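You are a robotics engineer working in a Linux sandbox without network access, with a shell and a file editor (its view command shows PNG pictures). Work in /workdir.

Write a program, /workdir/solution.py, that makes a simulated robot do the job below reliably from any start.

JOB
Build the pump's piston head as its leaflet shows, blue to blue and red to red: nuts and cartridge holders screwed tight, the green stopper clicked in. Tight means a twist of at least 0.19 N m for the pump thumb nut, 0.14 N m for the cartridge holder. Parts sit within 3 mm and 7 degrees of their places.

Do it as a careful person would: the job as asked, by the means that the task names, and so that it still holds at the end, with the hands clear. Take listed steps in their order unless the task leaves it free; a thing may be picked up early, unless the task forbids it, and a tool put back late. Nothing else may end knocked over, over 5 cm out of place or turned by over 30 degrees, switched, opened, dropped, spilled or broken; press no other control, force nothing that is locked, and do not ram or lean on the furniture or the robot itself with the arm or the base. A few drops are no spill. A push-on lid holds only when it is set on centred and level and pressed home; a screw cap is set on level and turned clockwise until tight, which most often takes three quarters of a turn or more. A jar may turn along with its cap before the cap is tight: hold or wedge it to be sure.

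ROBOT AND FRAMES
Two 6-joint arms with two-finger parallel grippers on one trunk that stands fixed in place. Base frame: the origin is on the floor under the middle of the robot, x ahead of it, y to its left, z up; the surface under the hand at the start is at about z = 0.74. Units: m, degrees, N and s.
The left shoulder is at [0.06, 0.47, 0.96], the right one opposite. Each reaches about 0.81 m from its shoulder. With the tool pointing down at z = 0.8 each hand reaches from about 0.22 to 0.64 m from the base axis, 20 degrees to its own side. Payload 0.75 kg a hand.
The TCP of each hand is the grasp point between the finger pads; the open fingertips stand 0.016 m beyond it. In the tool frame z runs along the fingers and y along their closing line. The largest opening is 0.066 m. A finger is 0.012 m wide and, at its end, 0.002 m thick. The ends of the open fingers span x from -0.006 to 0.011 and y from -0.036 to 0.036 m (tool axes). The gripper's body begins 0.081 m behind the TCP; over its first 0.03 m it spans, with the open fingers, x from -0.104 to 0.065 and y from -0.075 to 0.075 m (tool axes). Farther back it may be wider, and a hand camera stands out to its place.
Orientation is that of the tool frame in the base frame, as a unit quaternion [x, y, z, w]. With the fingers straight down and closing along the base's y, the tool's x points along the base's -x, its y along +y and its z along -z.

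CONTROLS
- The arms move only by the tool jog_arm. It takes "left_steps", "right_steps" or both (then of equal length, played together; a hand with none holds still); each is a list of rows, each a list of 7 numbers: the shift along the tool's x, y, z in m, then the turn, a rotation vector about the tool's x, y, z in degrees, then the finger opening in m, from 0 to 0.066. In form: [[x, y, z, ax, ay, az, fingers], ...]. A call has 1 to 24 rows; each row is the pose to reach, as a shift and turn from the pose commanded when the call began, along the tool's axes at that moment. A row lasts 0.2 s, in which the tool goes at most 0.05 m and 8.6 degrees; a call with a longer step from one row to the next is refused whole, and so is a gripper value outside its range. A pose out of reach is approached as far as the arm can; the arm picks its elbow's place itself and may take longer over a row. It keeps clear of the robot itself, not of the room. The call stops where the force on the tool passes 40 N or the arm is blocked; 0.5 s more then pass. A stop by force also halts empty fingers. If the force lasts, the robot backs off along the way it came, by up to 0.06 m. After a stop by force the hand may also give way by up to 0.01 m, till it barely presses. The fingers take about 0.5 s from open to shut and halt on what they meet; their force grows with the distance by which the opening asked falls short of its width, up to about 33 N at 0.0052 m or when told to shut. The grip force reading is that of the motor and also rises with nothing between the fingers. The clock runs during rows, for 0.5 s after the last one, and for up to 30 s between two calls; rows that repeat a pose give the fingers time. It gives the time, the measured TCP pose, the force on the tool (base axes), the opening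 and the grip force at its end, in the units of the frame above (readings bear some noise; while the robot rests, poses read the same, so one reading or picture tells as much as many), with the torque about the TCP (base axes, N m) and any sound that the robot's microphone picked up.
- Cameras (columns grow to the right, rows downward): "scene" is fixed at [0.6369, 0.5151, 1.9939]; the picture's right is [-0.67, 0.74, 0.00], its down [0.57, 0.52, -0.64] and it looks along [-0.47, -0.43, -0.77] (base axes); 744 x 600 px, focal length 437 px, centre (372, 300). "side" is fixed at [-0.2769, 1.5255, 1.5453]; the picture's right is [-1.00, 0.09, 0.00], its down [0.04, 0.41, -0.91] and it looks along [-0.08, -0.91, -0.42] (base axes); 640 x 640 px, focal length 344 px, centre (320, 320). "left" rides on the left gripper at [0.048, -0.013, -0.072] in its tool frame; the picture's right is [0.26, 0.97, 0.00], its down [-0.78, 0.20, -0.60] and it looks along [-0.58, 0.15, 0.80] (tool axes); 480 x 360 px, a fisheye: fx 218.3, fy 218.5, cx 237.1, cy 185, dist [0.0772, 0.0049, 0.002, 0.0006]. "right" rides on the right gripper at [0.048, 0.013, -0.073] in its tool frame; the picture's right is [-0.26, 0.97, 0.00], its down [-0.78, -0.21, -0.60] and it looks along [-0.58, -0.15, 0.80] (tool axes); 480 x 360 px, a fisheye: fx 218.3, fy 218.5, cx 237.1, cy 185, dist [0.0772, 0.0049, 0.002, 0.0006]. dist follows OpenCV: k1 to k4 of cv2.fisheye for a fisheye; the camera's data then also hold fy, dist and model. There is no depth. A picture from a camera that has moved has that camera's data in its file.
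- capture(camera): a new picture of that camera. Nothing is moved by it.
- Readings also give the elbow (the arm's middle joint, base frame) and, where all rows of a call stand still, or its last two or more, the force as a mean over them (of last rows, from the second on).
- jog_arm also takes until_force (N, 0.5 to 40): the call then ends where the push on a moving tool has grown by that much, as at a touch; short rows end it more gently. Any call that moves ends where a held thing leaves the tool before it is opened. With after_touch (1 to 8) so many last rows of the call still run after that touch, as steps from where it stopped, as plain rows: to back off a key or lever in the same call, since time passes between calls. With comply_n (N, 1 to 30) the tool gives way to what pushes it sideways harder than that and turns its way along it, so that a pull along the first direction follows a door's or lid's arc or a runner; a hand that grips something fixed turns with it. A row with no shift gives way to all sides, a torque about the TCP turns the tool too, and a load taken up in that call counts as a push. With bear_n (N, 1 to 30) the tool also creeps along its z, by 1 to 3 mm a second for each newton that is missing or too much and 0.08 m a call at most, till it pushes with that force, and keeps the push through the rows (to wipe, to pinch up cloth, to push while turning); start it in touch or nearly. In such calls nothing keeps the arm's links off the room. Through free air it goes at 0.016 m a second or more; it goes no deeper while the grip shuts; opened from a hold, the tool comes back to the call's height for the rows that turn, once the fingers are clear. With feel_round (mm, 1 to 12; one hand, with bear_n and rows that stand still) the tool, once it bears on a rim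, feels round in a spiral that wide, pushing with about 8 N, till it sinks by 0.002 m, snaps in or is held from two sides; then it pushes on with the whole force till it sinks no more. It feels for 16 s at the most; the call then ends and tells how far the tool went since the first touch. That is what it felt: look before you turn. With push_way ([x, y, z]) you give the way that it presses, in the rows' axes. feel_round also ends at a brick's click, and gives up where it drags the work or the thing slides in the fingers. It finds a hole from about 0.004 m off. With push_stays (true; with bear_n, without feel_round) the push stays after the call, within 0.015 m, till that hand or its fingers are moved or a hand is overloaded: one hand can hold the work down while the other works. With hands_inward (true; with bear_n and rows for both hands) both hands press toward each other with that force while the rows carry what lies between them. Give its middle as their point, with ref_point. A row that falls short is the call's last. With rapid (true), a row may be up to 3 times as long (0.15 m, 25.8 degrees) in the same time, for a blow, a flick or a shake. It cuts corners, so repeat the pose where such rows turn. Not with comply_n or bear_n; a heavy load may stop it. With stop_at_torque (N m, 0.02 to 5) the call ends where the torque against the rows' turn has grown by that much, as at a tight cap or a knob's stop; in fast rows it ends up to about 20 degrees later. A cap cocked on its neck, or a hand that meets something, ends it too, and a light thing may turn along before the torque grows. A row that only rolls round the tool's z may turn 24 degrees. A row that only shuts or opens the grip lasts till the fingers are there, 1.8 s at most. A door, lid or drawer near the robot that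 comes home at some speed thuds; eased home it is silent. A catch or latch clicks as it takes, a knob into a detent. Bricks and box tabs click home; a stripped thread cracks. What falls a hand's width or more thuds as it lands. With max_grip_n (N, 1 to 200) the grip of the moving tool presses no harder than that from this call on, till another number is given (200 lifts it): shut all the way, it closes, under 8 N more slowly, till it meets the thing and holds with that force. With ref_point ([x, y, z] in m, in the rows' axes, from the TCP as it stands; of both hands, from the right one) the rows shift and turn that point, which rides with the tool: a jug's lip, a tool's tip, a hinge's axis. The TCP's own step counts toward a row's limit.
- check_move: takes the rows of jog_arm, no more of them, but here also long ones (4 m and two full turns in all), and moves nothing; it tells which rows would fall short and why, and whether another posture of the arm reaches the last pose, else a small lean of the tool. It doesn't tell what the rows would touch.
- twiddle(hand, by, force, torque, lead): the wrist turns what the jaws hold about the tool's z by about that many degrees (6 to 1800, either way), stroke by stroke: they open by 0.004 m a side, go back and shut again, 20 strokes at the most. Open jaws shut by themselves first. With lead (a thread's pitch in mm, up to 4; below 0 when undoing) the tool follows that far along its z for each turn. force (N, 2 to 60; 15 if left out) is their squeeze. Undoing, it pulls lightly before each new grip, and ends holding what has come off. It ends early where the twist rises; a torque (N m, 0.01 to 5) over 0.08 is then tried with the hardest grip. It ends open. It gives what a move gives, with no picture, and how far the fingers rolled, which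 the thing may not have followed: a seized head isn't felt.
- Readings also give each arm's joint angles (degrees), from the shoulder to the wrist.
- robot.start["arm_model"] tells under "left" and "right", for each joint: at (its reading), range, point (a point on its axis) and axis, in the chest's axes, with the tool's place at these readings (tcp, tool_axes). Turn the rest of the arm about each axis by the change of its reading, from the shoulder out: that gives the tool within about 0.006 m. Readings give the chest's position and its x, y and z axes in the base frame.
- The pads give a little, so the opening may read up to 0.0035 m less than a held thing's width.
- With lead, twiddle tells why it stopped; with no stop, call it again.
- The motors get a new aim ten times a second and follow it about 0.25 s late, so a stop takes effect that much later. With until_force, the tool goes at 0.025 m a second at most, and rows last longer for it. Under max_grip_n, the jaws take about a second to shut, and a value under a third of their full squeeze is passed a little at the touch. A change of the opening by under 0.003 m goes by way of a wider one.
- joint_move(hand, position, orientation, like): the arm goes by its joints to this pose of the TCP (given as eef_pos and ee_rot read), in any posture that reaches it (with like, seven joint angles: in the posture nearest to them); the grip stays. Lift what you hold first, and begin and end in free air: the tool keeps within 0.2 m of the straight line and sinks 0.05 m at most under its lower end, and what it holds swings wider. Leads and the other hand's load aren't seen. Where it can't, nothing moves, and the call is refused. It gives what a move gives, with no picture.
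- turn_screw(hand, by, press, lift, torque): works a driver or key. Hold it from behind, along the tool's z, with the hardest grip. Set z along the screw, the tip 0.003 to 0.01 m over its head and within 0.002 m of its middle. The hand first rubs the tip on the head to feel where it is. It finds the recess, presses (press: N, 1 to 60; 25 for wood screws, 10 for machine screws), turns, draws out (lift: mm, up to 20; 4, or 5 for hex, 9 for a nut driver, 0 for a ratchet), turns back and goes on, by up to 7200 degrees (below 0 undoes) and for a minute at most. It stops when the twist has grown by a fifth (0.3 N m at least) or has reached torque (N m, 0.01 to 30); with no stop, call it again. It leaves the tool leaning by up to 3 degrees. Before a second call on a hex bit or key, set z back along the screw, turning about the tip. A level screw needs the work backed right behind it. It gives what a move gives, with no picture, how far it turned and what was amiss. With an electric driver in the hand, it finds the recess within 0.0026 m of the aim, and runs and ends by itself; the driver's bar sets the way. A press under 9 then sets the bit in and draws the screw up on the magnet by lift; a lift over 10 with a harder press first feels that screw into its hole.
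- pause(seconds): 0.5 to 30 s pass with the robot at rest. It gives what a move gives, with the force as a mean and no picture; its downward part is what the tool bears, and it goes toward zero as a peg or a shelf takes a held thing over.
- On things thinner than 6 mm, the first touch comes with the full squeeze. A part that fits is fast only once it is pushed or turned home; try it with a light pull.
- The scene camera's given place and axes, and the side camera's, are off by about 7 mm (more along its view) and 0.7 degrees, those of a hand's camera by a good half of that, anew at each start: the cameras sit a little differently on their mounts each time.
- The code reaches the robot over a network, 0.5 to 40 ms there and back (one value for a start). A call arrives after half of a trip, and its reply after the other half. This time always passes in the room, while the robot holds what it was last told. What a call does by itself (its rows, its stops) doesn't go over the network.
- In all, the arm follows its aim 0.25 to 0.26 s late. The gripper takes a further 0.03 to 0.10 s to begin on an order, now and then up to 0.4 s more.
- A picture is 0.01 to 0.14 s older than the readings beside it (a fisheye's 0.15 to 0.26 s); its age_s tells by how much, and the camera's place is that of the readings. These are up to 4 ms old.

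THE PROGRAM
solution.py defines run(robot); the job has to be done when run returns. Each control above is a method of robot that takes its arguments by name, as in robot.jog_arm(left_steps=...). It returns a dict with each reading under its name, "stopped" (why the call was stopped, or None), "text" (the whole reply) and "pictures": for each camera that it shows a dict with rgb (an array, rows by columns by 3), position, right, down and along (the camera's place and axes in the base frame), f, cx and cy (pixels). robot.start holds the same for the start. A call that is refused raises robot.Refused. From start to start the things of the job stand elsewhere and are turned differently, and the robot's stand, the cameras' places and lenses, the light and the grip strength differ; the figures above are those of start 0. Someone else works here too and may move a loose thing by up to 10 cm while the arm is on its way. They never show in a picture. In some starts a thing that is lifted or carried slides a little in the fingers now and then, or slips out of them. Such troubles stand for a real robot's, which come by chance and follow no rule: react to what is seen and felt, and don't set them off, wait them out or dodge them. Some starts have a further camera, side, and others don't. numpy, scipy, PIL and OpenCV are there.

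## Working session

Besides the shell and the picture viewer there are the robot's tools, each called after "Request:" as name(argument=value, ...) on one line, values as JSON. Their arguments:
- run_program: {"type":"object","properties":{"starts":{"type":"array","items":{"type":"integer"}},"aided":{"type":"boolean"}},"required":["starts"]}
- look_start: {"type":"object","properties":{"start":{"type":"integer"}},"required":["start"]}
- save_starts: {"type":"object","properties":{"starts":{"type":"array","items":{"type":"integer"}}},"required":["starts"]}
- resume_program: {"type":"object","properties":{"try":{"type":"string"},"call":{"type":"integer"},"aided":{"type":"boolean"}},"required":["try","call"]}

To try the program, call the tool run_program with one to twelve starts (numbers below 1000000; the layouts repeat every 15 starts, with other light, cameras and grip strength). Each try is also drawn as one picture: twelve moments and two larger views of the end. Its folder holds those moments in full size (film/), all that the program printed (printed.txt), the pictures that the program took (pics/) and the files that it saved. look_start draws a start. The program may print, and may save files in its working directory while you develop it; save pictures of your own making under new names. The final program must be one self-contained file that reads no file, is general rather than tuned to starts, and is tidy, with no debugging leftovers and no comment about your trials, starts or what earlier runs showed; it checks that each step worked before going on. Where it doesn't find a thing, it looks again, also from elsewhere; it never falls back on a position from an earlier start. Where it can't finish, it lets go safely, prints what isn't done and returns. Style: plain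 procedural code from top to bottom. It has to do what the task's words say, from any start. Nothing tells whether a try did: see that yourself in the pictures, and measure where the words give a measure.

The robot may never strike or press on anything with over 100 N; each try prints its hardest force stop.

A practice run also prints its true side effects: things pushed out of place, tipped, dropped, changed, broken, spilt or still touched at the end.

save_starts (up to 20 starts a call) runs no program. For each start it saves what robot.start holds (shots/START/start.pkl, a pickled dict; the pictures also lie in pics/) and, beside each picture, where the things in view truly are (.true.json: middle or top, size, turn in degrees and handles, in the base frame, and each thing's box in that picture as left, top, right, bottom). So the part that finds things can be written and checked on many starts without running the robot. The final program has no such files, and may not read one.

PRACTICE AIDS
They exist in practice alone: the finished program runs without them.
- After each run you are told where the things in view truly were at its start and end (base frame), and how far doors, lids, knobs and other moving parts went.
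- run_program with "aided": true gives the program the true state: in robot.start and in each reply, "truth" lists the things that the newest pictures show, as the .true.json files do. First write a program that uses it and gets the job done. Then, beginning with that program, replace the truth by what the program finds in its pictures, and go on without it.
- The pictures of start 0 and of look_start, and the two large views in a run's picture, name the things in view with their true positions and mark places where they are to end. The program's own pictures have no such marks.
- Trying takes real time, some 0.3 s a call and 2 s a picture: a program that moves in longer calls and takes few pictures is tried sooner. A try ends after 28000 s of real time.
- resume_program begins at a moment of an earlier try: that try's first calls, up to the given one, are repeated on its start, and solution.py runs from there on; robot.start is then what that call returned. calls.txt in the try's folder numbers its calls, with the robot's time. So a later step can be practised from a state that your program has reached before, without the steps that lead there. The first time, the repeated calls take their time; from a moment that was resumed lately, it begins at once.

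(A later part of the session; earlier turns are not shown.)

View /workdir/v/a.png

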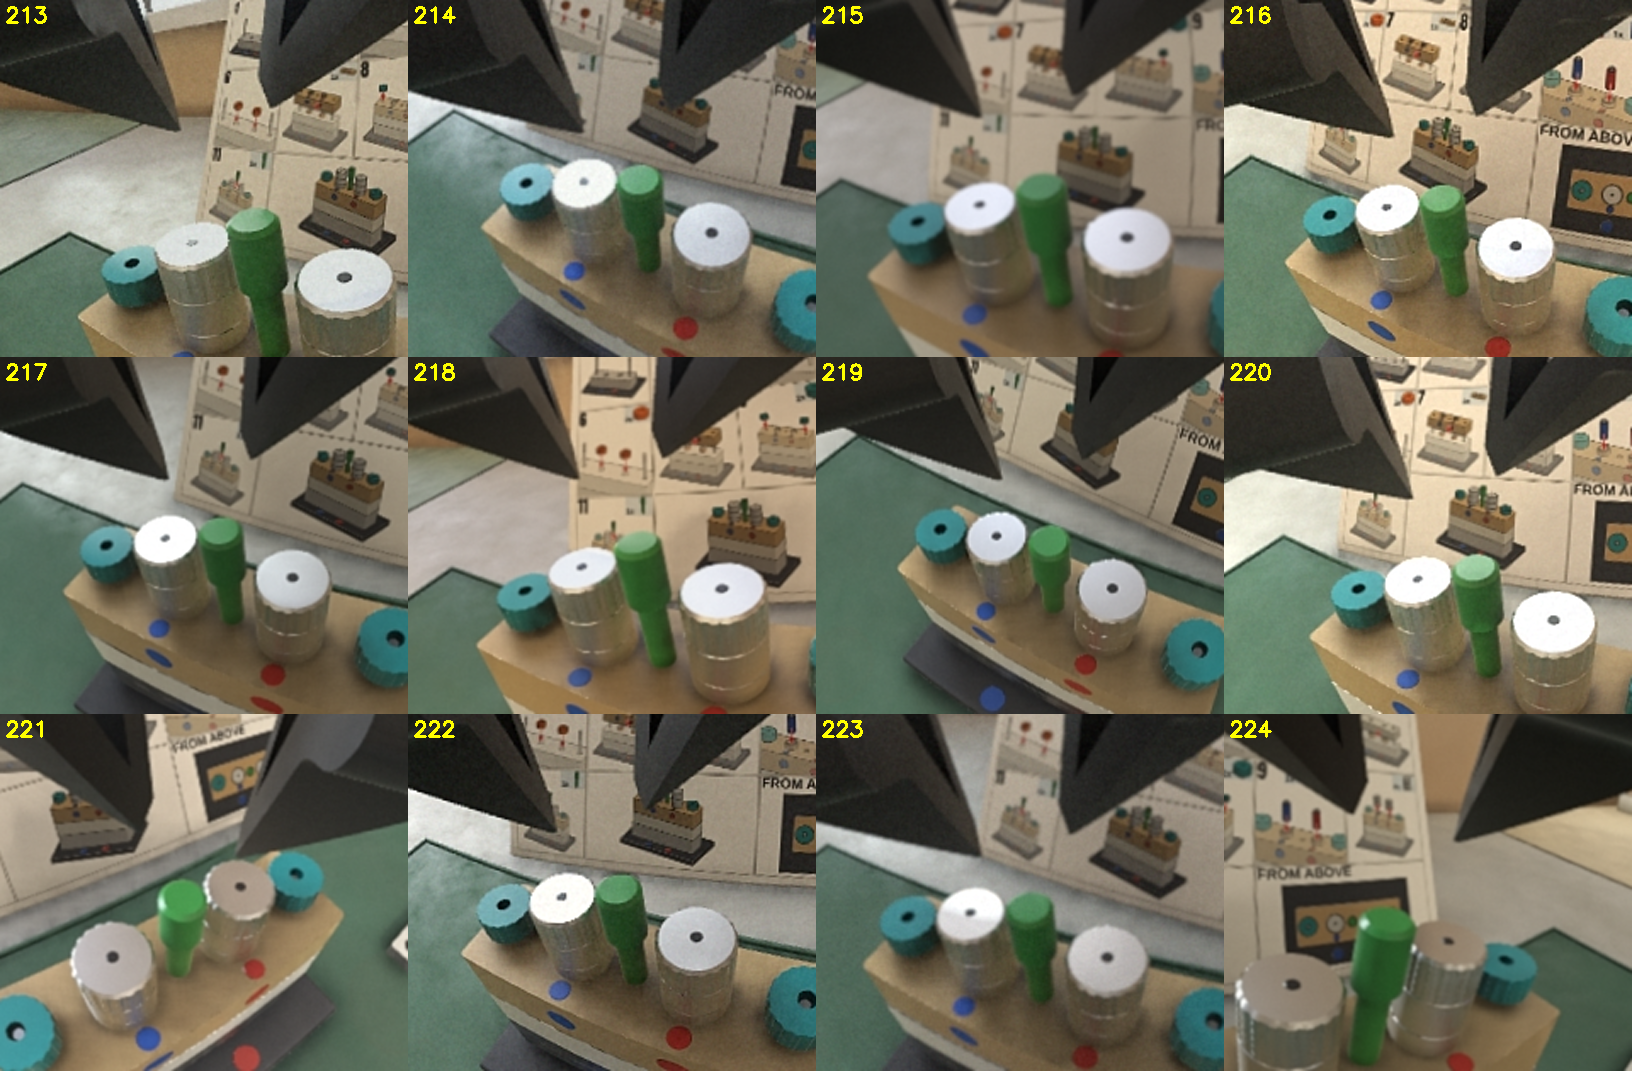

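```bash
cd /workdir && cp -r src src_042 && python3 build.py && python3 chk.py; cat src/10_maths.py | head -60; cat src/30_arms.py; grep -nE "open\(|pickle|truth|log\(|start [0-9]|trial|earlier" solution.py; awk 'length > 120' solution.py
```

```text
1836 lines
attrs never read set()
long lines []
[]
"""Builds the pump's piston head in the leaflet's order.

The hand cameras locate themselves on the kit tray's edges, which also teaches each arm where it
truly is. Every part is found, gripped with the lean that its place needs, looked at in the fingers,
set in and checked before the next one is fetched. Units are metres and radians, except where a
name or a comment says millimetres or degrees.
"""
import contextlib
import itertools
from types import SimpleNamespace

import cv2
import numpy as np
from scipy.linalg import block_diag
from scipy.spatial.transform import Rotation

DEG = np.pi / 180
MM = 0.001
UP = np.array([0.0, 0.0, 1.0])
HANDS = ("left", "right")
OTHER = {"left": "right", "right": "left"}
SIDE = {"left": 1, "right": -1}

# What is known of the robot and of the things on the table; run() fills it in.
cell = SimpleNamespace()


class Trouble(Exception):
    """A step did not work out."""


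# ---------------------------------------------------------------- poses

def rot_x(a):
    c, s = np.cos(a), np.sin(a)
    return np.array([[1, 0, 0], [0, c, -s], [0, s, c]])


def rot_y(a):
    c, s = np.cos(a), np.sin(a)
    return np.array([[c, 0, s], [0, 1, 0], [-s, 0, c]])


def rot_z(a):
    c, s = np.cos(a), np.sin(a)
    return np.array([[c, -s, 0], [s, c, 0], [0, 0, 1]])


def turn_matrix(vector):
    return cv2.Rodrigues(np.array(vector, float))[0]


def turn_vector(matrix):
    return Rotation.from_matrix(matrix).as_rotvec()


def pose(position=(0, 0, 0), axes=np.eye(3)):
    T = np.eye(4)
    T[:3, :3], T[:3, 3] = axes, position
    return T

# ---------------------------------------------------------------- the arms

UPPER_ARM, FOREARM, HAND = np.array([0.05955, 0, 0.3]), 0.3, 0.1997
JOINT_SIGNS = {"left": np.array([-1, 1, 1, -1, 1, -1]), "right": np.ones(6)}
JOINT_LOW = np.array([-85, -45, 35, -110, 14, -168]) * DEG
JOINT_HIGH = np.array([85, 68, 150, 110, 122, 168]) * DEG
# Per joint, how far it moves the fingertips for each radian, roughly.
LEVERS = np.array([0.6, 0.6, 0.4, 0.2, 0.2, 0.06])
WIDEST = 0.066


def chain(arm, q):
    """The tool's pose at these joint angles, with the joints' axes and origins."""
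    waist = rot_z(q[0])
    elbow = arm.shoulder + waist @ rot_y(q[1]) @ UPPER_ARM
    forearm = waist @ rot_y(q[1] + q[2] - np.pi / 2) @ rot_x(q[3])
    wrist = elbow + FOREARM * forearm[:, 0]
    hand = forearm @ rot_y(q[4])
    axes = np.array([UP, waist[:, 1], waist[:, 1], forearm[:, 0], forearm[:, 1], hand[:, 0]])
    origins = np.array([arm.shoulder, arm.shoulder, elbow, wrist, wrist, wrist])
    return pose(wrist + HAND * hand[:, 0], hand @ rot_x(q[5]) @ rot_y(np.pi / 2)), axes, origins


def jacobian(arm, q):
    T, axes, origins = chain(arm, q)
    return np.vstack([np.cross(axes, T[:3, 3] - origins).T, axes.T])


def posture(arm, T):
    """Joint angles, elbow up, for one tool pose or an array of them."""
    wrist = T[..., :3, 3] - HAND * T[..., :3, 2] - arm.shoulder
    upper, kink = length(UPPER_ARM), np.arctan2(UPPER_ARM[0], UPPER_ARM[2])
    bend = np.arccos(np.clip((length(wrist) ** 2 - upper ** 2 - FOREARM ** 2) / (2 * upper * FOREARM), -1, 1))
    waist = np.arctan2(wrist[..., 1], wrist[..., 0])
    shoulder = (np.arctan2(length(wrist[..., :2]), wrist[..., 2]) - kink
                - np.arctan2(FOREARM * np.sin(bend), upper + FOREARM * np.cos(bend)))
    angles = np.stack([waist, shoulder + bend + kink - np.pi / 2], -1)
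    forearm = Rotation.from_euler("ZY", angles.reshape(-1, 2)).as_matrix().reshape(T[..., :3, :3].shape)
    rest = np.swapaxes(forearm, -1, -2) @ T[..., :3, :3] @ rot_y(-np.pi / 2)
    return np.stack([waist, shoulder, bend + kink, np.arctan2(rest[..., 1, 0], -rest[..., 2, 0]),
                     np.arccos(np.clip(rest[..., 0, 0], -1, 1)), np.arctan2(rest[..., 0, 1], rest[..., 0, 2])], -1)


def leeway(q):
    """How far a posture stays from the nearest joint limit; negative where it is out of reach."""
    return np.minimum(q - JOINT_LOW, JOINT_HIGH - q).min(-1)


def take_readings(reply):
    """Stores a reply's readings. The joint angles are refined by the tool's pose, which reads finer."""
    cell.reply = reply
    cell.sounds += [line for line in reply["text"].splitlines() if line.startswith("heard")]
    for hand, arm in cell.arms.items():
        q = np.delete(reply[hand + "_joint angles"], 2) * JOINT_SIGNS[hand] * DEG
        read = pose(reply[hand + "_eef_pos"], Rotation.from_quat(reply[hand + "_ee_rot"]).as_matrix())
        slope = jacobian(arm, q)
        weighted = slope.T @ np.linalg.inv(spread(0.05, 0.1))
        arm.q = q + np.linalg.solve(weighted @ slope + np.eye(6) / (0.03 * DEG) ** 2,
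                                    weighted @ step_between(chain(arm, q)[0], read))
        arm.opening = reply[hand + "_grip_width"]


def error_terms(arm, q):
    """The ways in which the true tool pose departs from the read one, each scaled by its likely size."""
    T = chain(arm, q)[0]
    tray_turn = 3 * DEG * np.r_[np.cross(UP, T[:3, 3] - cell.tray.T[:3, 3]), UP]
    return np.c_[jacobian(arm, q) * (0.5, 0.25, 0.25, 2.7, 2.2, 3) * DEG, np.sqrt(spread((12, 12, 1.5), 0.15)),
                 tray_turn, np.kron(np.eye(2), rot_z(q[0])) @ np.sqrt(spread((2, 2, 0), 0.1)),
                 np.kron(np.eye(2), T[:3, :3]) @ np.sqrt(spread(0.8, 0.25))]


def local_errors(postures, others):
    """The covariance of those errors that only similar postures share."""
    return np.kron(np.exp(-length(postures[:, None] - others) / (60 * DEG)), spread(1.0, 0.3))


def weigh_fixes(arm):
    """Prepares an arm's camera fixes for pose_error; to be called whenever they change."""
    arm.postures = np.reshape([fix.q for fix in arm.fixes], (-1, 6))
    arm.terms = np.vstack([error_terms(arm, q) for q in [arm.q, *arm.postures]])[6:]
    arm.precision = np.linalg.inv(arm.terms @ arm.terms.T + local_errors(arm.postures, arm.postures)
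                                  + block_diag(np.zeros((0, 0)), *[fix.spread for fix in arm.fixes]))
    arm.weights = arm.precision @ np.ravel([fix.error for fix in arm.fixes])


def shared_errors(arm, q):
    """The covariance of the error at a posture with those at the arm's fixes."""
    return error_terms(arm, q) @ arm.terms.T + local_errors(q[None], arm.postures)


def pose_error(arm, q):
    """The step from the read to the true tool pose, as the camera's fixes tell."""
    return shared_errors(arm, q) @ arm.weights


def pose_doubt(arm):
    """The covariance of the true tool pose."""
    terms, shared = error_terms(arm, arm.q), shared_errors(arm, arm.q)
    return terms @ terms.T + local_errors(arm.q[None], arm.q[None]) - shared @ arm.precision @ shared.T


def tool_pose(arm):
    """Where the tool truly is."""
    return moved(chain(arm, arm.q)[0], pose_error(arm, arm.q))


def motor_angles(arm, T):
    """The joint readings at which the tool truly stands at T."""
    q = posture(arm, T)
    for _ in range(3):
        q = posture(arm, moved(T, -pose_error(arm, q)))
    return q


def outreach(q):
    """How far the elbow and the wrist stand out from the shoulder, seen from above."""
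    elbow = UPPER_ARM[0] * np.cos(q[..., 1]) + UPPER_ARM[2] * np.sin(q[..., 1])
    return elbow, elbow + FOREARM * np.sin(q[..., 1] + q[..., 2])


def holds_block(arm):
    return bool(arm.load and arm.load.kind.long)


def joint_lag(arm, q, way):
    """How far each joint rests from its aim after moving this way (-1 to 1), by sag and friction."""
    load = np.dot(outreach(q), (7.6, 12.5)) + 0.2
    heft = arm.load.kind.heft if arm.load and not arm.load.fitted else 0
    sag = np.array([0, 0.19 * load, 0.36, 0, 0.1, 0]) * DEG * (1 + heft)
    friction = np.array([0.19, 0.54 + 0.09 * load, 0.46, 0.22, 0.27, 0.25]) * DEG
    return sag - way * friction + (1 - way) / 2 * arm.lags[0] + (1 + way) / 2 * arm.lags[1]


def send(arm, aims, openings=None, **options):
    """Sends joint aims as rows, dividing the steps that are too long for one row.

    With a block at arm's length the shoulder is near its limit, and rises only if it is led slowly.
    """
    rows, last = [], arm.aim
    stride = 3 if options.get("rapid") else 1
    for aim, opening in zip(aims, np.broadcast_to(arm.asked if openings is None else openings, len(aims))):
        step = step_between(chain(arm, last)[0], chain(arm, aim)[0])
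        count = 1 + int(max(length(step[:3]) / 0.047, length(step[3:]) / (8.2 * DEG)) / stride)
        if holds_block(arm):
            count += int(max(last[1] - aim[1], 0) / np.interp(outreach(last)[1], (0.5, 0.57), (2.5 * DEG, 0.2 * DEG)))
        rows += [(last + (aim - last) * (i + 1) / count, float(np.clip(opening, 0, WIDEST))) for i in range(count)]
        last = aim
    for first in range(0, len(rows), 24):
        start, steps = inverse(chain(arm, arm.aim)[0]), []
        for arm.aim, arm.asked in rows[first:first + 24]:
            T = start @ chain(arm, arm.aim)[0]
            steps.append([*T[:3, 3].tolist(), *(turn_vector(T[:3, :3]) / DEG).tolist(), arm.asked])
        take_readings(cell.robot.jog_arm(**{arm.hand + "_steps": steps}, **options))
        if cell.reply["stopped"]:
            guess_aim(arm)
            raise Trouble(f"a move was {cell.reply['stopped']}")
        if arm.aim_known and length((arm.q - arm.aim - joint_lag(arm, arm.q, arm.way)) * LEVERS) > 0.04:
            arm.aim_known = False
            restate(arm, np.clip(arm.q, JOINT_LOW, JOINT_HIGH))
            raise Trouble(f"the {arm.hand} arm does not follow")


def guess_aim(arm):
    """After a stop the robot's aim is taken from where the arm rests, until it is restated."""
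    arm.way, arm.aim_known = np.zeros(6), False
    arm.aim = arm.q - joint_lag(arm, arm.q, arm.way)


def leading_aims(arm, start, postures):
    """Aims that lead the joints from start through these postures, ahead of their friction."""
    aims = []
    for last, q in zip([start, *postures], postures):
        arm.way = np.clip(arm.way + (q - last) * LEVERS / (0.4 * MM), -1, 1)
        aims.append(q - joint_lag(arm, q, arm.way))
    return aims


def follow(arm, postures, free=True):
    """Takes the arm through these postures. Where a move in free air ends tells more of the joints' lags."""
    run = (postures[-1] - [arm.q, *postures][-2]) * LEVERS
    aims = leading_aims(arm, arm.q, postures)
    send(arm, aims + aims[-1:])
    if free and arm.aim_known:
        miss = np.clip(arm.q - postures[-1], -0.4 * DEG, 0.4 * DEG) * (np.abs(run) > 0.8 * MM)
        arm.lags += 0.25 * miss * np.array([arm.way < 0, arm.way > 0])


def glide(arm, goal, pace):
    """Moves the tool straight to a true pose, by pace in each row and slower at the end."""
    start = chain(arm, arm.q)[0]
    step = step_between(start, chain(arm, motor_angles(arm, goal))[0])
    count = 2 + int(max(length(step[:3]) / pace, length(step[3:]) / (6 * DEG)))
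    shares = 1 - (1 - np.arange(1, count + 1) / count) ** 1.4
    follow(arm, [posture(arm, moved(start, share * step)) for share in shares])


def steer(arm, frame, goal, press=0.0):
    """One fine step that takes a frame riding on the tool to the place and heading of goal.

    Waist and elbow stay held by their friction, the shoulder only lowers, by press more than needed,
    and the wrist, whose joints stick least, does the rest.
    """
    read, axes, origins = chain(arm, arm.q)
    slope = np.vstack([np.cross(axes, (read @ frame)[:3, 3] - origins).T, axes.T])[[0, 1, 5, 2]]
    miss, turn = step_between(tool_pose(arm) @ frame, goal)[[0, 1, 5, 2]], np.zeros(6)
    turn[1] = max(np.linalg.solve(slope[:, [1, 3, 4, 5]], miss)[0], 0)
    turn[3:] = np.clip(np.linalg.solve(slope[:3, 3:], (miss - slope @ turn)[:3]), -4 * DEG, 4 * DEG)
    arm.way = np.r_[0, 1, 0, np.clip(turn[3:] / (0.12 * DEG), -0.7, 0.7)]
    aim = arm.q + turn - joint_lag(arm, arm.q, arm.way)
    aim[1] -= press / slope[3, 1]
    stuck = (arm.aim + 0.6 * turn - aim) * turn > 0
    aim[3:] = np.where(stuck, arm.aim + 0.6 * turn, aim)[3:]
    send(arm, [0.25 * arm.aim + 0.75 * aim, aim])


def settle(arm, frame, goal, tolerance):
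    """Steers a frame over goal, for as long as it is off and has not sunk too low."""
    for _ in range(3):
        miss = (tool_pose(arm) @ frame - goal)[:3, 3]
        if (length(miss[:2]) < tolerance and miss[2] < 2.5 * MM) or miss[2] < -0.5 * MM:
            break
        steer(arm, frame, goal)


def sink(arm, depth, pace=0.005):
    """Lowers the aim straight down by depth from where the tool stands, pressing where it is held up."""
    start = chain(arm, arm.q)[0]
    follow(arm, [posture(arm, shifted(start, -down * UP))
                 for down in np.linspace(0, depth, 2 + int(abs(depth) / pace))[1:]], free=False)


def relax(arm):
    """Takes all push out of the joints."""
    arm.way = np.zeros(6)
    send(arm, [arm.q - joint_lag(arm, arm.q, arm.way)])


def set_grip(arm, opening):
    send(arm, [arm.aim] * 3, opening)


def restate(arm, q):
    """Moves by the joints to a posture in free air, after which the robot's aim is known exactly."""
    aim = q - joint_lag(arm, q, np.zeros(6))
    T = chain(arm, aim)[0]
    take_readings(cell.robot.joint_move(hand=arm.hand, position=T[:3, 3].tolist(),
                                        orientation=Rotation.from_matrix(T[:3, :3]).as_quat().tolist()))
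    arm.aim, arm.way, arm.aim_known = aim, np.zeros(6), True
```

Request:
run_program(starts=[225,226,227,228,229,230,231,232,233,234,235,236])

```text
start 225: the program ran to its end; ended at 1326 s after 676 calls; force stops 0; side effects: none; picture: runs/043_start225/film.png
truly, at the start (base frame, m): pump piston middle [0.44, 0.3, 0.78], turned -90.0 degrees; guide bush middle [0.261, 0.045, 0.746], turned -16.0 degrees; wash seal middle [0.455, 0.216, 0.75], turned 18.0 degrees; piston seal middle [0.394, 0.378, 0.744], turned -123.0 degrees; pump piston middle [0.44, 0.25, 0.78], turned -90.0 degrees; guide bush middle [0.265, -0.129, 0.746], turned -71.0 degrees; wash seal middle [0.488, 0.273, 0.75], turned -80.0 degrees; piston seal middle [0.311, 0.186, 0.75], turned 64.0 degrees; wash housing middle [0.54, 0.225, 0.761], turned -90.0 degrees; pump head middle [0.54, -0.225, 0.767], turned -90.0 degrees; inlet check cartridge middle [0.342, -0.278, 0.762], turned -88.0 degrees; outlet check cartridge middle [0.335, -0.313, 0.762], turned 106.0 degrees; pump thumb nut middle [0.398, 0.227, 0.754], turned -95.0 degrees; cartridge holder middle [0.41, -0.06, 0.765], turned 156.0 degrees; pump thumb nut middle [0.405, -0.296, 0.754], turned 26.0 degrees; cartridge holder middle [0.325, -0.232, 0.765], turned -51.0 degrees
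truly, at the end (base frame, m): wash housing middle [0.505, 0.001, 0.811], turned -90.0 degrees; pump head middle [0.506, 0.0, 0.847], turned -90.0 degrees; outlet check cartridge middle [0.507, -0.025, 0.866], turned 52.0 degrees; pump thumb nut middle [0.506, 0.063, 0.868], turned 173.0 degrees; cartridge holder middle [0.506, 0.025, 0.879], turned 171.0 degrees; pump thumb nut middle [0.506, -0.063, 0.868], turned 15.0 degrees; cartridge holder middle [0.506, -0.025, 0.879], turned -106.0 degrees; purge stopper middle [0.506, 0.0, 0.882], turned 34.0 degrees
The piston head is built.

start 226: the program ran to its end; ended at 1293 s after 614 calls; force stops 0; side effects: none; picture: runs/043_start226/film.png
truly, at the start (base frame, m): pump piston middle [0.44, 0.3, 0.78], turned -90.0 degrees; guide bush middle [0.358, 0.211, 0.752], turned -160.0 degrees; wash seal middle [0.487, 0.312, 0.75], turned 11.0 degrees; piston seal middle [0.359, 0.139, 0.75], turned 139.0 degrees; pump piston middle [0.44, 0.25, 0.78], turned -90.0 degrees; guide bush middle [0.59, -0.086, 0.752], turned -100.0 degrees; wash seal middle [0.478, 0.199, 0.75], turned 52.0 degrees; piston seal middle [0.368, 0.081, 0.75], turned 46.0 degrees; wash housing middle [0.552, 0.261, 0.761], turned 81.0 degrees; pump head middle [0.54, -0.225, 0.767], turned -90.0 degrees; inlet check cartridge middle [0.462, -0.141, 0.762], turned 63.0 degrees; outlet check cartridge middle [0.322, 0.054, 0.762], turned 21.0 degrees; pump thumb nut middle [0.559, 0.149, 0.754], turned 70.0 degrees; cartridge holder middle [0.273, -0.117, 0.759], turned -117.0 degrees; pump thumb nut middle [0.281, 0.141, 0.748], turned -137.0 degrees; cartridge holder middle [0.406, -0.237, 0.765], turned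 -13.0 degrees
truly, at the end (base frame, m): pump piston middle [0.507, -0.024, 0.808], turned -65.0 degrees; guide bush middle [0.507, 0.026, 0.806], turned -150.0 degrees; pump piston middle [0.507, 0.026, 0.808], turned -117.0 degrees; wash housing middle [0.506, 0.001, 0.811], turned 90.0 degrees; pump head middle [0.506, 0.001, 0.847], turned -90.0 degrees; pump thumb nut middle [0.506, 0.064, 0.868], turned 18.0 degrees; cartridge holder middle [0.506, 0.026, 0.879], turned -74.0 degrees; pump thumb nut middle [0.507, -0.062, 0.868], turned -60.0 degrees; cartridge holder middle [0.506, -0.024, 0.879], turned 41.0 degrees; purge stopper middle [0.506, 0.001, 0.882], turned -35.0 degrees
The piston head is built.

start 227: the program ran to its end; ended at 1567 s after 774 calls; force stops 0; side effects: none; picture: runs/043_start227/film.png
truly, at the start (base frame, m): pump piston middle [0.49, 0.4, 0.78], turned -90.0 degrees; guide bush middle [0.401, 0.378, 0.752], turned 53.0 degrees; wash seal middle [0.331, 0.289, 0.744], turned 12.0 degrees; piston seal middle [0.308, 0.008, 0.744], turned 41.0 degrees; pump piston middle [0.49, 0.35, 0.78], turned -90.0 degrees; guide bush middle [0.313, 0.24, 0.746], turned -9.0 degrees; wash seal middle [0.639, 0.346, 0.75], turned -137.0 degrees; piston seal middle [0.313, 0.364, 0.744], turned 170.0 degrees; wash housing middle [0.577, 0.336, 0.761], turned 89.0 degrees; pump head middle [0.582, -0.172, 0.767], turned -137.0 degrees; inlet check cartridge middle [0.499, -0.298, 0.756], turned -47.0 degrees; outlet check cartridge middle [0.474, -0.226, 0.762], turned -146.0 degrees; pump thumb nut middle [0.403, 0.314, 0.754], turned 125.0 degrees; cartridge holder middle [0.409, -0.124, 0.765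], turned -15.0 degrees; pump thumb nut middle [0.36, -0.008, 0.754], turned 169.0 degrees; cartridge holder middle [0.416, 0.054, 0.765], turned 149.0 degrees
truly, at the end (base frame, m): pump piston middle [0.556, 0.074, 0.808], turned -91.0 degrees; pump piston middle [0.556, 0.124, 0.808], turned -149.0 degrees; wash housing middle [0.556, 0.099, 0.811], turned 90.0 degrees; pump head middle [0.557, 0.099, 0.847], turned -90.0 degrees; pump thumb nut middle [0.556, 0.162, 0.868], turned 79.0 degrees; cartridge holder middle [0.556, 0.074, 0.879], turned -10.0 degrees; pump thumb nut middle [0.556, 0.036, 0.868], turned 135.0 degrees; cartridge holder middle [0.557, 0.124, 0.879], turned 163.0 degrees; purge stopper middle [0.557, 0.099, 0.882], turned 116.0 degrees
Looking again, as no loose thumb nut is to be seen.
The piston head is built.

start 228: the program ran to its end; ended at 1472 s after 715 calls; force stops 0; side effects: none; picture: runs/043_start228/film.png
truly, at the start (base frame, m): pump piston middle [0.49, 0.35, 0.78], turned -90.0 degrees; guide bush middle [0.425, 0.178, 0.752], turned -14.0 degrees; wash seal middle [0.307, 0.148, 0.744], turned -7.0 degrees; piston seal middle [0.43, 0.276, 0.75], turned -153.0 degrees; pump piston middle [0.49, 0.3, 0.78], turned -90.0 degrees; guide bush middle [0.381, -0.137, 0.752], turned -91.0 degrees; wash seal middle [0.391, 0.46, 0.744], turned -13.0 degrees; piston seal middle [0.412, 0.119, 0.75], turned 165.0 degrees; wash housing middle [0.528, 0.474, 0.755], turned 5.0 degrees; pump head middle [0.589, -0.144, 0.767], turned -105.0 degrees; inlet check cartridge middle [0.397, -0.204, 0.762], turned -146.0 degrees; outlet check cartridge middle [0.447, 0.097, 0.762], turned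 126.0 degrees; pump thumb nut middle [0.31, 0.201, 0.748], turned -10.0 degrees; cartridge holder middle [0.444, -0.106, 0.765], turned 149.0 degrees; pump thumb nut middle [0.617, 0.205, 0.754], turned 95.0 degrees; cartridge holder middle [0.445, -0.377, 0.759], turned 144.0 degrees
truly, at the end (base frame, m): pump piston middle [0.556, 0.025, 0.808], turned -77.0 degrees; pump piston middle [0.556, 0.075, 0.808], turned -101.0 degrees; wash housing middle [0.555, 0.05, 0.811], turned -90.0 degrees; pump head middle [0.555, 0.05, 0.847], turned -90.0 degrees; pump thumb nut middle [0.556, -0.013, 0.868], turned 69.0 degrees; cartridge holder middle [0.555, 0.075, 0.879], turned 169.0 degrees; pump thumb nut middle [0.556, 0.113, 0.868], turned 48.0 degrees; cartridge holder middle [0.555, 0.025, 0.879], turned -80.0 degrees; purge stopper middle [0.555, 0.05, 0.882], turned 125.0 degrees
The piston head is built.

start 229: the program ran to its end; ended at 1357 s after 685 calls; force stops 0; side effects: none; picture: runs/043_start229/film.png
truly, at the start (base frame, m): pump piston middle [0.44, 0.3, 0.78], turned -90.0 degrees; guide bush middle [0.326, 0.002, 0.752], turned 173.0 degrees; wash seal middle [0.388, 0.331, 0.75], turned -169.0 degrees; piston seal middle [0.43, 0.137, 0.75], turned 106.0 degrees; pump piston middle [0.44, 0.25, 0.78], turned -90.0 degrees; guide bush middle [0.267, 0.152, 0.746], turned 169.0 degrees; wash seal middle [0.317, 0.088, 0.75], turned 130.0 degrees; piston seal middle [0.399, 0.382, 0.744], turned -60.0 degrees; wash housing middle [0.575, 0.19, 0.761], turned 85.0 degrees; pump head middle [0.54, -0.225, 0.767], turned -90.0 degrees; inlet check cartridge middle [0.358, 0.048, 0.762], turned 104.0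 degrees; outlet check cartridge middle [0.417, -0.019, 0.762], turned -177.0 degrees; pump thumb nut middle [0.266, -0.024, 0.748], turned -27.0 degrees; cartridge holder middle [0.262, 0.072, 0.759], turned -10.0 degrees; pump thumb nut middle [0.595, 0.066, 0.754], turned 68.0 degrees; cartridge holder middle [0.342, -0.328, 0.765], turned 76.0 degrees
truly, at the end (base frame, m): pump piston middle [0.506, -0.025, 0.808], turned -59.0 degrees; guide bush middle [0.506, 0.025, 0.806], turned 133.0 degrees; pump piston middle [0.506, 0.025, 0.808], turned -122.0 degrees; guide bush middle [0.506, -0.025, 0.806], turned -76.0 degrees; wash housing middle [0.505, 0.001, 0.811], turned 90.0 degrees; pump head middle [0.506, 0.0, 0.847], turned -90.0 degrees; outlet check cartridge middle [0.506, -0.025, 0.866], turned -179.0 degrees; pump thumb nut middle [0.506, 0.063, 0.868], turned -40.0 degrees; cartridge holder middle [0.505, 0.025, 0.879], turned 55.0 degrees; pump thumb nut middle [0.505, -0.063, 0.868], turned 50.0 degrees; cartridge holder middle [0.506, -0.025, 0.879], turned -3.0 degrees; purge stopper middle [0.506, 0.0, 0.882], turned -97.0 degrees
Looking again, as the stopper is not where it was expected.
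The piston head is built.

start 230: the program ran to its end; ended at 1584 s after 714 calls; force stops 0; side effects: none; picture: runs/043_start230/film.png
truly, at the start (base frame, m): pump piston middle [0.49, 0.3, 0.78], turned -90.0 degrees; guide bush middle [0.401, 0.128, 0.752], turned 27.0 degrees; wash seal middle [0.426, 0.329, 0.75], turned -80.0 degrees; piston seal middle [0.37, 0.325, 0.75], turned -46.0 degrees; pump piston middle [0.49, 0.25, 0.78], turned -90.0 degrees; guide bush middle [0.323, 0.152, 0.746], turned -3.0 degrees; wash seal middle [0.454, 0.084, 0.75], turned 56.0 degrees; piston seal middle [0.532, 0.26, 0.75], turned 66.0 degrees; wash housing middle [0.59, 0.225, 0.761], turned -90.0 degrees; pump head middle [0.59, -0.225, 0.767], turned -90.0 degrees; inlet check cartridge middle [0.444, 0.011, 0.762], turned 16.0 degrees; outlet check cartridge middle [0.445, -0.094, 0.762], turned 117.0 degrees; pump thumb nut middle [0.328, -0.024, 0.748], turned -82.0 degrees; cartridge holder middle [0.393, -0.053, 0.765], turned -122.0 degrees; pump thumb nut middle [0.437, -0.294, 0.754], turned 42.0 degrees; cartridge holder middle [0.39, -0.103, 0.765], turned -29.0 degrees
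truly, at the end (base frame, m): wash housing middle [0.556, 0.0, 0.811], turned -90.0 degrees; pump head middle [0.557, 0.0, 0.847], turned -90.0 degrees; outlet check cartridge middle [0.556, -0.025, 0.866], turned 148.0 degrees; pump thumb nut middle [0.557, 0.063, 0.868], turned -165.0 degrees; cartridge holder middle [0.557, 0.025, 0.879], turned -121.0 degrees; pump thumb nut middle [0.557, -0.063, 0.868], turned -70.0 degrees; cartridge holder middle [0.557, -0.025, 0.879], turned -94.0 degrees; purge stopper middle [0.557, 0.0, 0.882], turned -38.0 degrees
Looking again, as the thumb nut is not where it was expected.
The piston head is built.

start 231: the program ran to its end; ended at 2577 s after 1575 calls; force stops 0; side effects: none; picture: runs/043_start231/film.png
truly, at the start (base frame, m): pump piston middle [0.54, 0.2, 0.78], turned -90.0 degrees; guide bush middle [0.415, 0.04, 0.752], turned 42.0 degrees; wash seal middle [0.546, 0.101, 0.75], turned 148.0 degrees; piston seal middle [0.455, -0.015, 0.75], turned -102.0 degrees; pump piston middle [0.54, 0.15, 0.78], turned -90.0 degrees; guide bush middle [0.521, 0.327, 0.746], turned 159.0 degrees; wash seal middle [0.524, 0.046, 0.75], turned 115.0 degrees; piston seal middle [0.512, -0.102, 0.75], turned -150.0 degrees; wash housing middle [0.64, 0.125, 0.761], turned -90.0 degrees; pump head middle [0.631, -0.31, 0.767], turned -47.0 degrees; inlet check cartridge middle [0.357, -0.036, 0.756], turned 102.0 degrees; outlet check cartridge middle [0.444, -0.183, 0.762], turned -25.0 degrees; pump thumb nut middle [0.429, -0.276, 0.754], turned 153.0 degrees; cartridge holder middle [0.747, -0.365, 0.759], turned 155.0 degrees; pump thumb nut middle [0.413, -0.132, 0.754],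 turned -113.0 degrees; cartridge holder middle [0.492, -0.301, 0.765], turned 59.0 degrees
truly, at the end (base frame, m): wash housing middle [0.606, -0.099, 0.811], turned -90.0 degrees; pump head middle [0.607, -0.099, 0.847], turned -90.0 degrees; outlet check cartridge middle [0.606, -0.124, 0.866], turned 2.0 degrees; pump thumb nut middle [0.607, -0.036, 0.868], turned -133.0 degrees; cartridge holder middle [0.747, -0.365, 0.759], turned 155.0 degrees; pump thumb nut middle [0.606, -0.162, 0.868], turned -125.0 degrees; cartridge holder middle [0.607, -0.074, 0.879], turned -161.0 degrees; purge stopper middle [0.508, -0.5, 0.77], turned -120.0 degrees
Looking again, as the left hand doesn't hold the wash seal.
Looking again, as the wash seal is not on its guide.
Looking again, as a move was stopped in row 8 (right hand): the held thing left the tool; the commanded pose is now the measured one.
Looking again, as no loose cartridge holder is to be seen.
Looking again, as no loose cartridge holder is to be seen.
Looking again, as no loose cartridge holder is to be seen.
Looking again, as no loose cartridge holder is to be seen.
Looking again, as no loose cartridge holder is to be seen.
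Looking again, as no loose cartridge holder is to be seen.
Looking again, as no loose cartridge holder is to be seen.
Gave up, as no loose cartridge holder is to be seen. Not done: cartridge holder, stopper.

start 232: the program ran to its end; ended at 1338 s after 638 calls; force stops 0; side effects: none; picture: runs/043_start232/film.png
truly, at the start (base frame, m): pump piston middle [0.44, 0.3, 0.78], turned -90.0 degrees; guide bush middle [0.335, 0.198, 0.752], turned -161.0 degrees; wash seal middle [0.485, 0.291, 0.75], turned -125.0 degrees; piston seal middle [0.275, -0.125, 0.744], turned 62.0 degrees; pump piston middle [0.44, 0.25, 0.78], turned -90.0 degrees; guide bush middle [0.384, 0.264, 0.752], turned 158.0 degrees; wash seal middle [0.48, 0.16, 0.75], turned 163.0 degrees; piston seal middle [0.326, 0.299, 0.75], turned -83.0 degrees; wash housing middle [0.555, 0.198, 0.761], turned 94.0 degrees; pump head middle [0.512, -0.189, 0.767], turned 113.0 degrees; inlet check cartridge middle [0.384, -0.104, 0.762], turned 170.0 degrees; outlet check cartridge middle [0.281, -0.07, 0.756], turned 121.0 degrees; pump thumb nut middle [0.284, -0.227, 0.751], turned -3.0 degrees; cartridge holder middle [0.313, -0.02, 0.765], turned -113.0 degrees; pump thumb nut middle [0.285, 0.126, 0.75], turned -75.0 degrees; cartridge holder middle [0.366, -0.047, 0.765], turned -21.0 degrees
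truly, at the end (base frame, m): pump piston middle [0.506, -0.025, 0.808], turned -58.0 degrees; guide bush middle [0.506, 0.024, 0.806], turned -153.0 degrees; pump piston middle [0.506, 0.024, 0.808], turned -124.0 degrees; guide bush middle [0.506, -0.025, 0.806], turned 66.0 degrees; wash housing middle [0.505, -0.001, 0.811], turned 90.0 degrees; pump head middle [0.506, -0.001, 0.847], turned -90.0 degrees; outlet check cartridge middle [0.506, -0.026, 0.866], turned 76.0 degrees; pump thumb nut middle [0.506, -0.064, 0.868], turned -132.0 degrees; cartridge holder middle [0.506, -0.026, 0.879], turned -108.0 degrees; pump thumb nut middle [0.506, 0.062, 0.868], turned 15.0 degrees; cartridge holder middle [0.506, 0.024, 0.879], turned -7.0 degrees; purge stopper middle [0.506, -0.001, 0.882], turned -28.0 degrees
The piston head is built.

start 233: the program ran to its end; ended at 1348 s after 621 calls; force stops 0; side effects: none; picture: runs/043_start233/film.png
truly, at the start (base frame, m): pump piston middle [0.44, 0.3, 0.78], turned -90.0 degrees; guide bush middle [0.38, -0.032, 0.752], turned -140.0 degrees; wash seal middle [0.279, 0.075, 0.744], turned 157.0 degrees; piston seal middle [0.317, 0.035, 0.75], turned -170.0 degrees; pump piston middle [0.44, 0.25, 0.78], turned -90.0 degrees; guide bush middle [0.47, -0.132, 0.752], turned -113.0 degrees; wash seal middle [0.351, 0.389, 0.744], turned -62.0 degrees; piston seal middle [0.596, 0.089, 0.75], turned 19.0 degrees; wash housing middle [0.551, 0.248, 0.761], turned -104.0 degrees; pump head middle [0.54, -0.225, 0.767], turned -90.0 degrees; inlet check cartridge middle [0.47, -0.264, 0.762], turned 96.0 degrees; pump thumb nut middle [0.327, -0.081, 0.754], turned 1.0 degrees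; cartridge holder middle [0.415, -0.108, 0.765], turned -52.0 degrees; pump thumb nut middle [0.318, -0.262, 0.754], turned 140.0 degrees; cartridge holder middle [0.28, -0.166, 0.759], turned -157.0 degrees; purge stopper middle [0.441, -0.232, 0.764], turned -3.0 degrees
truly, at the end (base frame, m): guide bush middle [0.507, -0.025, 0.806], turned -44.0 degrees; wash housing middle [0.507, -0.001, 0.811], turned -90.0 degrees; pump head middle [0.507, -0.001, 0.847], turned -90.0 degrees; outlet check cartridge middle [0.506, -0.025, 0.866], turned -63.0 degrees; pump thumb nut middle [0.507, 0.062, 0.868], turned -32.0 degrees; cartridge holder middle [0.507, 0.024, 0.879], turned -37.0 degrees; pump thumb nut middle [0.506, -0.064, 0.868], turned 144.0 degrees; cartridge holder middle [0.507, -0.026, 0.879], turned 138.0 degrees; purge stopper middle [0.507, -0.001, 0.882], turned -101.0 degrees
The piston head is built.

start 234: the program ran to its end; ended at 1261 s after 599 calls; force stops 0; side effects: none; picture: runs/043_start234/film.png
truly, at the start (base frame, m): pump piston middle [0.44, 0.25, 0.78], turned -90.0 degrees; guide bush middle [0.324, -0.042, 0.752], turned -18.0 degrees; wash seal middle [0.505, 0.221, 0.75], turned 79.0 degrees; piston seal middle [0.349, 0.164, 0.75], turned 83.0 degrees; pump piston middle [0.44, 0.2, 0.78], turned -90.0 degrees; guide bush middle [0.418, -0.171, 0.752], turned 93.0 degrees; wash seal middle [0.31, 0.275, 0.75], turned 117.0 degrees; piston seal middle [0.425, -0.027, 0.75], turned 105.0 degrees; wash housing middle [0.521, 0.101, 0.761], turned -1.0 degrees; pump head middle [0.54, -0.275, 0.767], turned -90.0 degrees; inlet check cartridge middle [0.264, -0.103, 0.756], turned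 -6.0 degrees; outlet check cartridge middle [0.463, -0.17, 0.762], turned -179.0 degrees; pump thumb nut middle [0.327, -0.257, 0.754], turned -18.0 degrees; cartridge holder middle [0.376, -0.094, 0.765], turned -74.0 degrees; pump thumb nut middle [0.375, -0.372, 0.754], turned 165.0 degrees; cartridge holder middle [0.404, -0.215, 0.765], turned -70.0 degrees
truly, at the end (base frame, m): pump piston middle [0.506, -0.074, 0.808], turned 169.0 degrees; guide bush middle [0.506, -0.024, 0.806], turned -2.0 degrees; wash seal middle [0.506, -0.024, 0.816], turned -16.0 degrees; piston seal middle [0.506, -0.074, 0.83], turned 1.0 degrees; pump piston middle [0.506, -0.024, 0.808], turned -150.0 degrees; guide bush middle [0.506, -0.075, 0.806], turned 109.0 degrees; wash seal middle [0.507, -0.074, 0.816], turned -134.0 degrees; piston seal middle [0.506, -0.024, 0.83], turned 112.0 degrees; wash housing middle [0.506, -0.049, 0.811], turned -90.0 degrees; pump head middle [0.506, -0.049, 0.847], turned -90.0 degrees; inlet check cartridge middle [0.506, -0.024, 0.866], turned -73.0 degrees; outlet check cartridge middle [0.506, -0.074, 0.866], turned -141.0 degrees; pump thumb nut middle [0.506, 0.014, 0.868], turned -159.0 degrees; cartridge holder middle [0.506, -0.024, 0.879], turned -49.0 degrees; pump thumb nut middle [0.506, -0.112, 0.868], turned 86.0 degrees; cartridge holder middle [0.506, -0.074, 0.879], turned -50.0 degrees
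The piston head is built.

start 235: the program ran to its end; ended at 1487 s after 663 calls; force stops 0; side effects: none; picture: runs/043_start235/film.png
truly, at the start (base frame, m): pump piston middle [0.49, 0.3, 0.78], turned -90.0 degrees; guide bush middle [0.365, -0.001, 0.752], turned -118.0 degrees; wash seal middle [0.397, 0.249, 0.75], turned 85.0 degrees; piston seal middle [0.633, 0.397, 0.744], turned 40.0 degrees; pump piston middle [0.49, 0.25, 0.78], turned -90.0 degrees; guide bush middle [0.313, -0.174, 0.746], turned 135.0 degrees; wash seal middle [0.52, 0.176, 0.75], turned 77.0 degrees; piston seal middle [0.412, 0.385, 0.744], turned 109.0 degrees; wash housing middle [0.59, 0.225, 0.761], turned -90.0 degrees; pump head middle [0.59, -0.225, 0.767], turned -90.0 degrees; inlet check cartridge middle [0.358, -0.242, 0.762], turned -29.0 degrees; outlet check cartridge middle [0.717, -0.262, 0.756], turned 17.0 degrees; pump thumb nut middle [0.408, 0.199, 0.754], turned 10.0 degrees; cartridge holder middle [0.382, -0.111, 0.765], turned -70.0 degrees; pump thumb nut middle [0.365, 0.297, 0.754], turned -81.0 degrees; cartridge holder middle [0.464, -0.269, 0.765], turned 135.0 degrees
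truly, at the end (base frame, m): pump piston middle [0.556, -0.026, 0.808], turned 175.0 degrees; guide bush middle [0.557, 0.024, 0.806], turned -68.0 degrees; wash seal middle [0.557, -0.026, 0.816], turned -174.0 degrees; piston seal middle [0.556, 0.024, 0.83], turned 0.0 degrees; pump piston middle [0.557, 0.024, 0.808], turned -146.0 degrees; guide bush middle [0.557, -0.026, 0.806], turned 163.0 degrees; wash seal middle [0.557, 0.024, 0.816], turned -41.0 degrees; piston seal middle [0.556, -0.026, 0.83], turned -176.0 degrees; wash housing middle [0.556, -0.001, 0.811], turned -90.0 degrees; pump head middle [0.557, -0.001, 0.847], turned -90.0 degrees; inlet check cartridge middle [0.557, 0.024, 0.866], turned -115.0 degrees; outlet check cartridge middle [0.556, -0.026, 0.866], turned 68.0 degrees; pump thumb nut middle [0.557, 0.062, 0.868], turned -75.0 degrees; cartridge holder middle [0.557, 0.024, 0.879], turned -51.0 degrees; pump thumb nut middle [0.556, -0.064, 0.868], turned -28.0 degrees; cartridge holder middle [0.557, -0.026, 0.879], turned 65.0 degrees
The piston head is built.

start 236: the program ran to its end; ended at 1364 s after 740 calls; force stops 0; side effects: none; picture: runs/043_start236/film.png
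truly, at the start (base frame, m): pump piston middle [0.44, 0.4, 0.78], turned -90.0 degrees; guide bush middle [0.338, 0.084, 0.752], turned -89.0 degrees; wash seal middle [0.404, 0.292, 0.75], turned -80.0 degrees; piston seal middle [0.276, 0.227, 0.744], turned -8.0 degrees; pump piston middle [0.44, 0.35, 0.78], turned -90.0 degrees; guide bush middle [0.383, 0.429, 0.752], turned -151.0 degrees; wash seal middle [0.353, 0.522, 0.744], turned 174.0 degrees; piston seal middle [0.413, 0.206, 0.75], turned -95.0 degrees; wash housing middle [0.54, 0.325, 0.761], turned -90.0 degrees; pump head middle [0.578, -0.114, 0.767], turned 94.0 degrees; inlet check cartridge middle [0.348, -0.033, 0.762], turned -169.0 degrees; outlet check cartridge middle [0.342, -0.115, 0.762], turned 81.0 degrees; pump thumb nut middle [0.395, -0.213, 0.754], turned -85.0 degrees; cartridge holder middle [0.511, -0.121, 0.765], turned 36.0 degrees; pump thumb nut middle [0.322, 0.175, 0.754], turned -1.0 degrees; cartridge holder middle [0.269, 0.137, 0.759], turned 68.0 degrees
truly, at the end (base frame, m): pump piston middle [0.505, 0.075, 0.808], turned -133.0 degrees; pump piston middle [0.505, 0.125, 0.808], turned -148.0 degrees; guide bush middle [0.505, 0.074, 0.806], turned -121.0 degrees; wash housing middle [0.505, 0.1, 0.811], turned -90.0 degrees; pump head middle [0.506, 0.099, 0.847], turned -90.0 degrees; pump thumb nut middle [0.505, 0.037, 0.868], turned -42.0 degrees; cartridge holder middle [0.506, 0.074, 0.879], turned 107.0 degrees; pump thumb nut middle [0.505, 0.163, 0.868], turned -41.0 degrees; cartridge holder middle [0.506, 0.124, 0.879], turned 70.0 degrees; purge stopper middle [0.506, 0.099, 0.882], turned -35.0 degrees
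Looking again, as the left hand doesn't hold the thumb nut.
The piston head is built.
```

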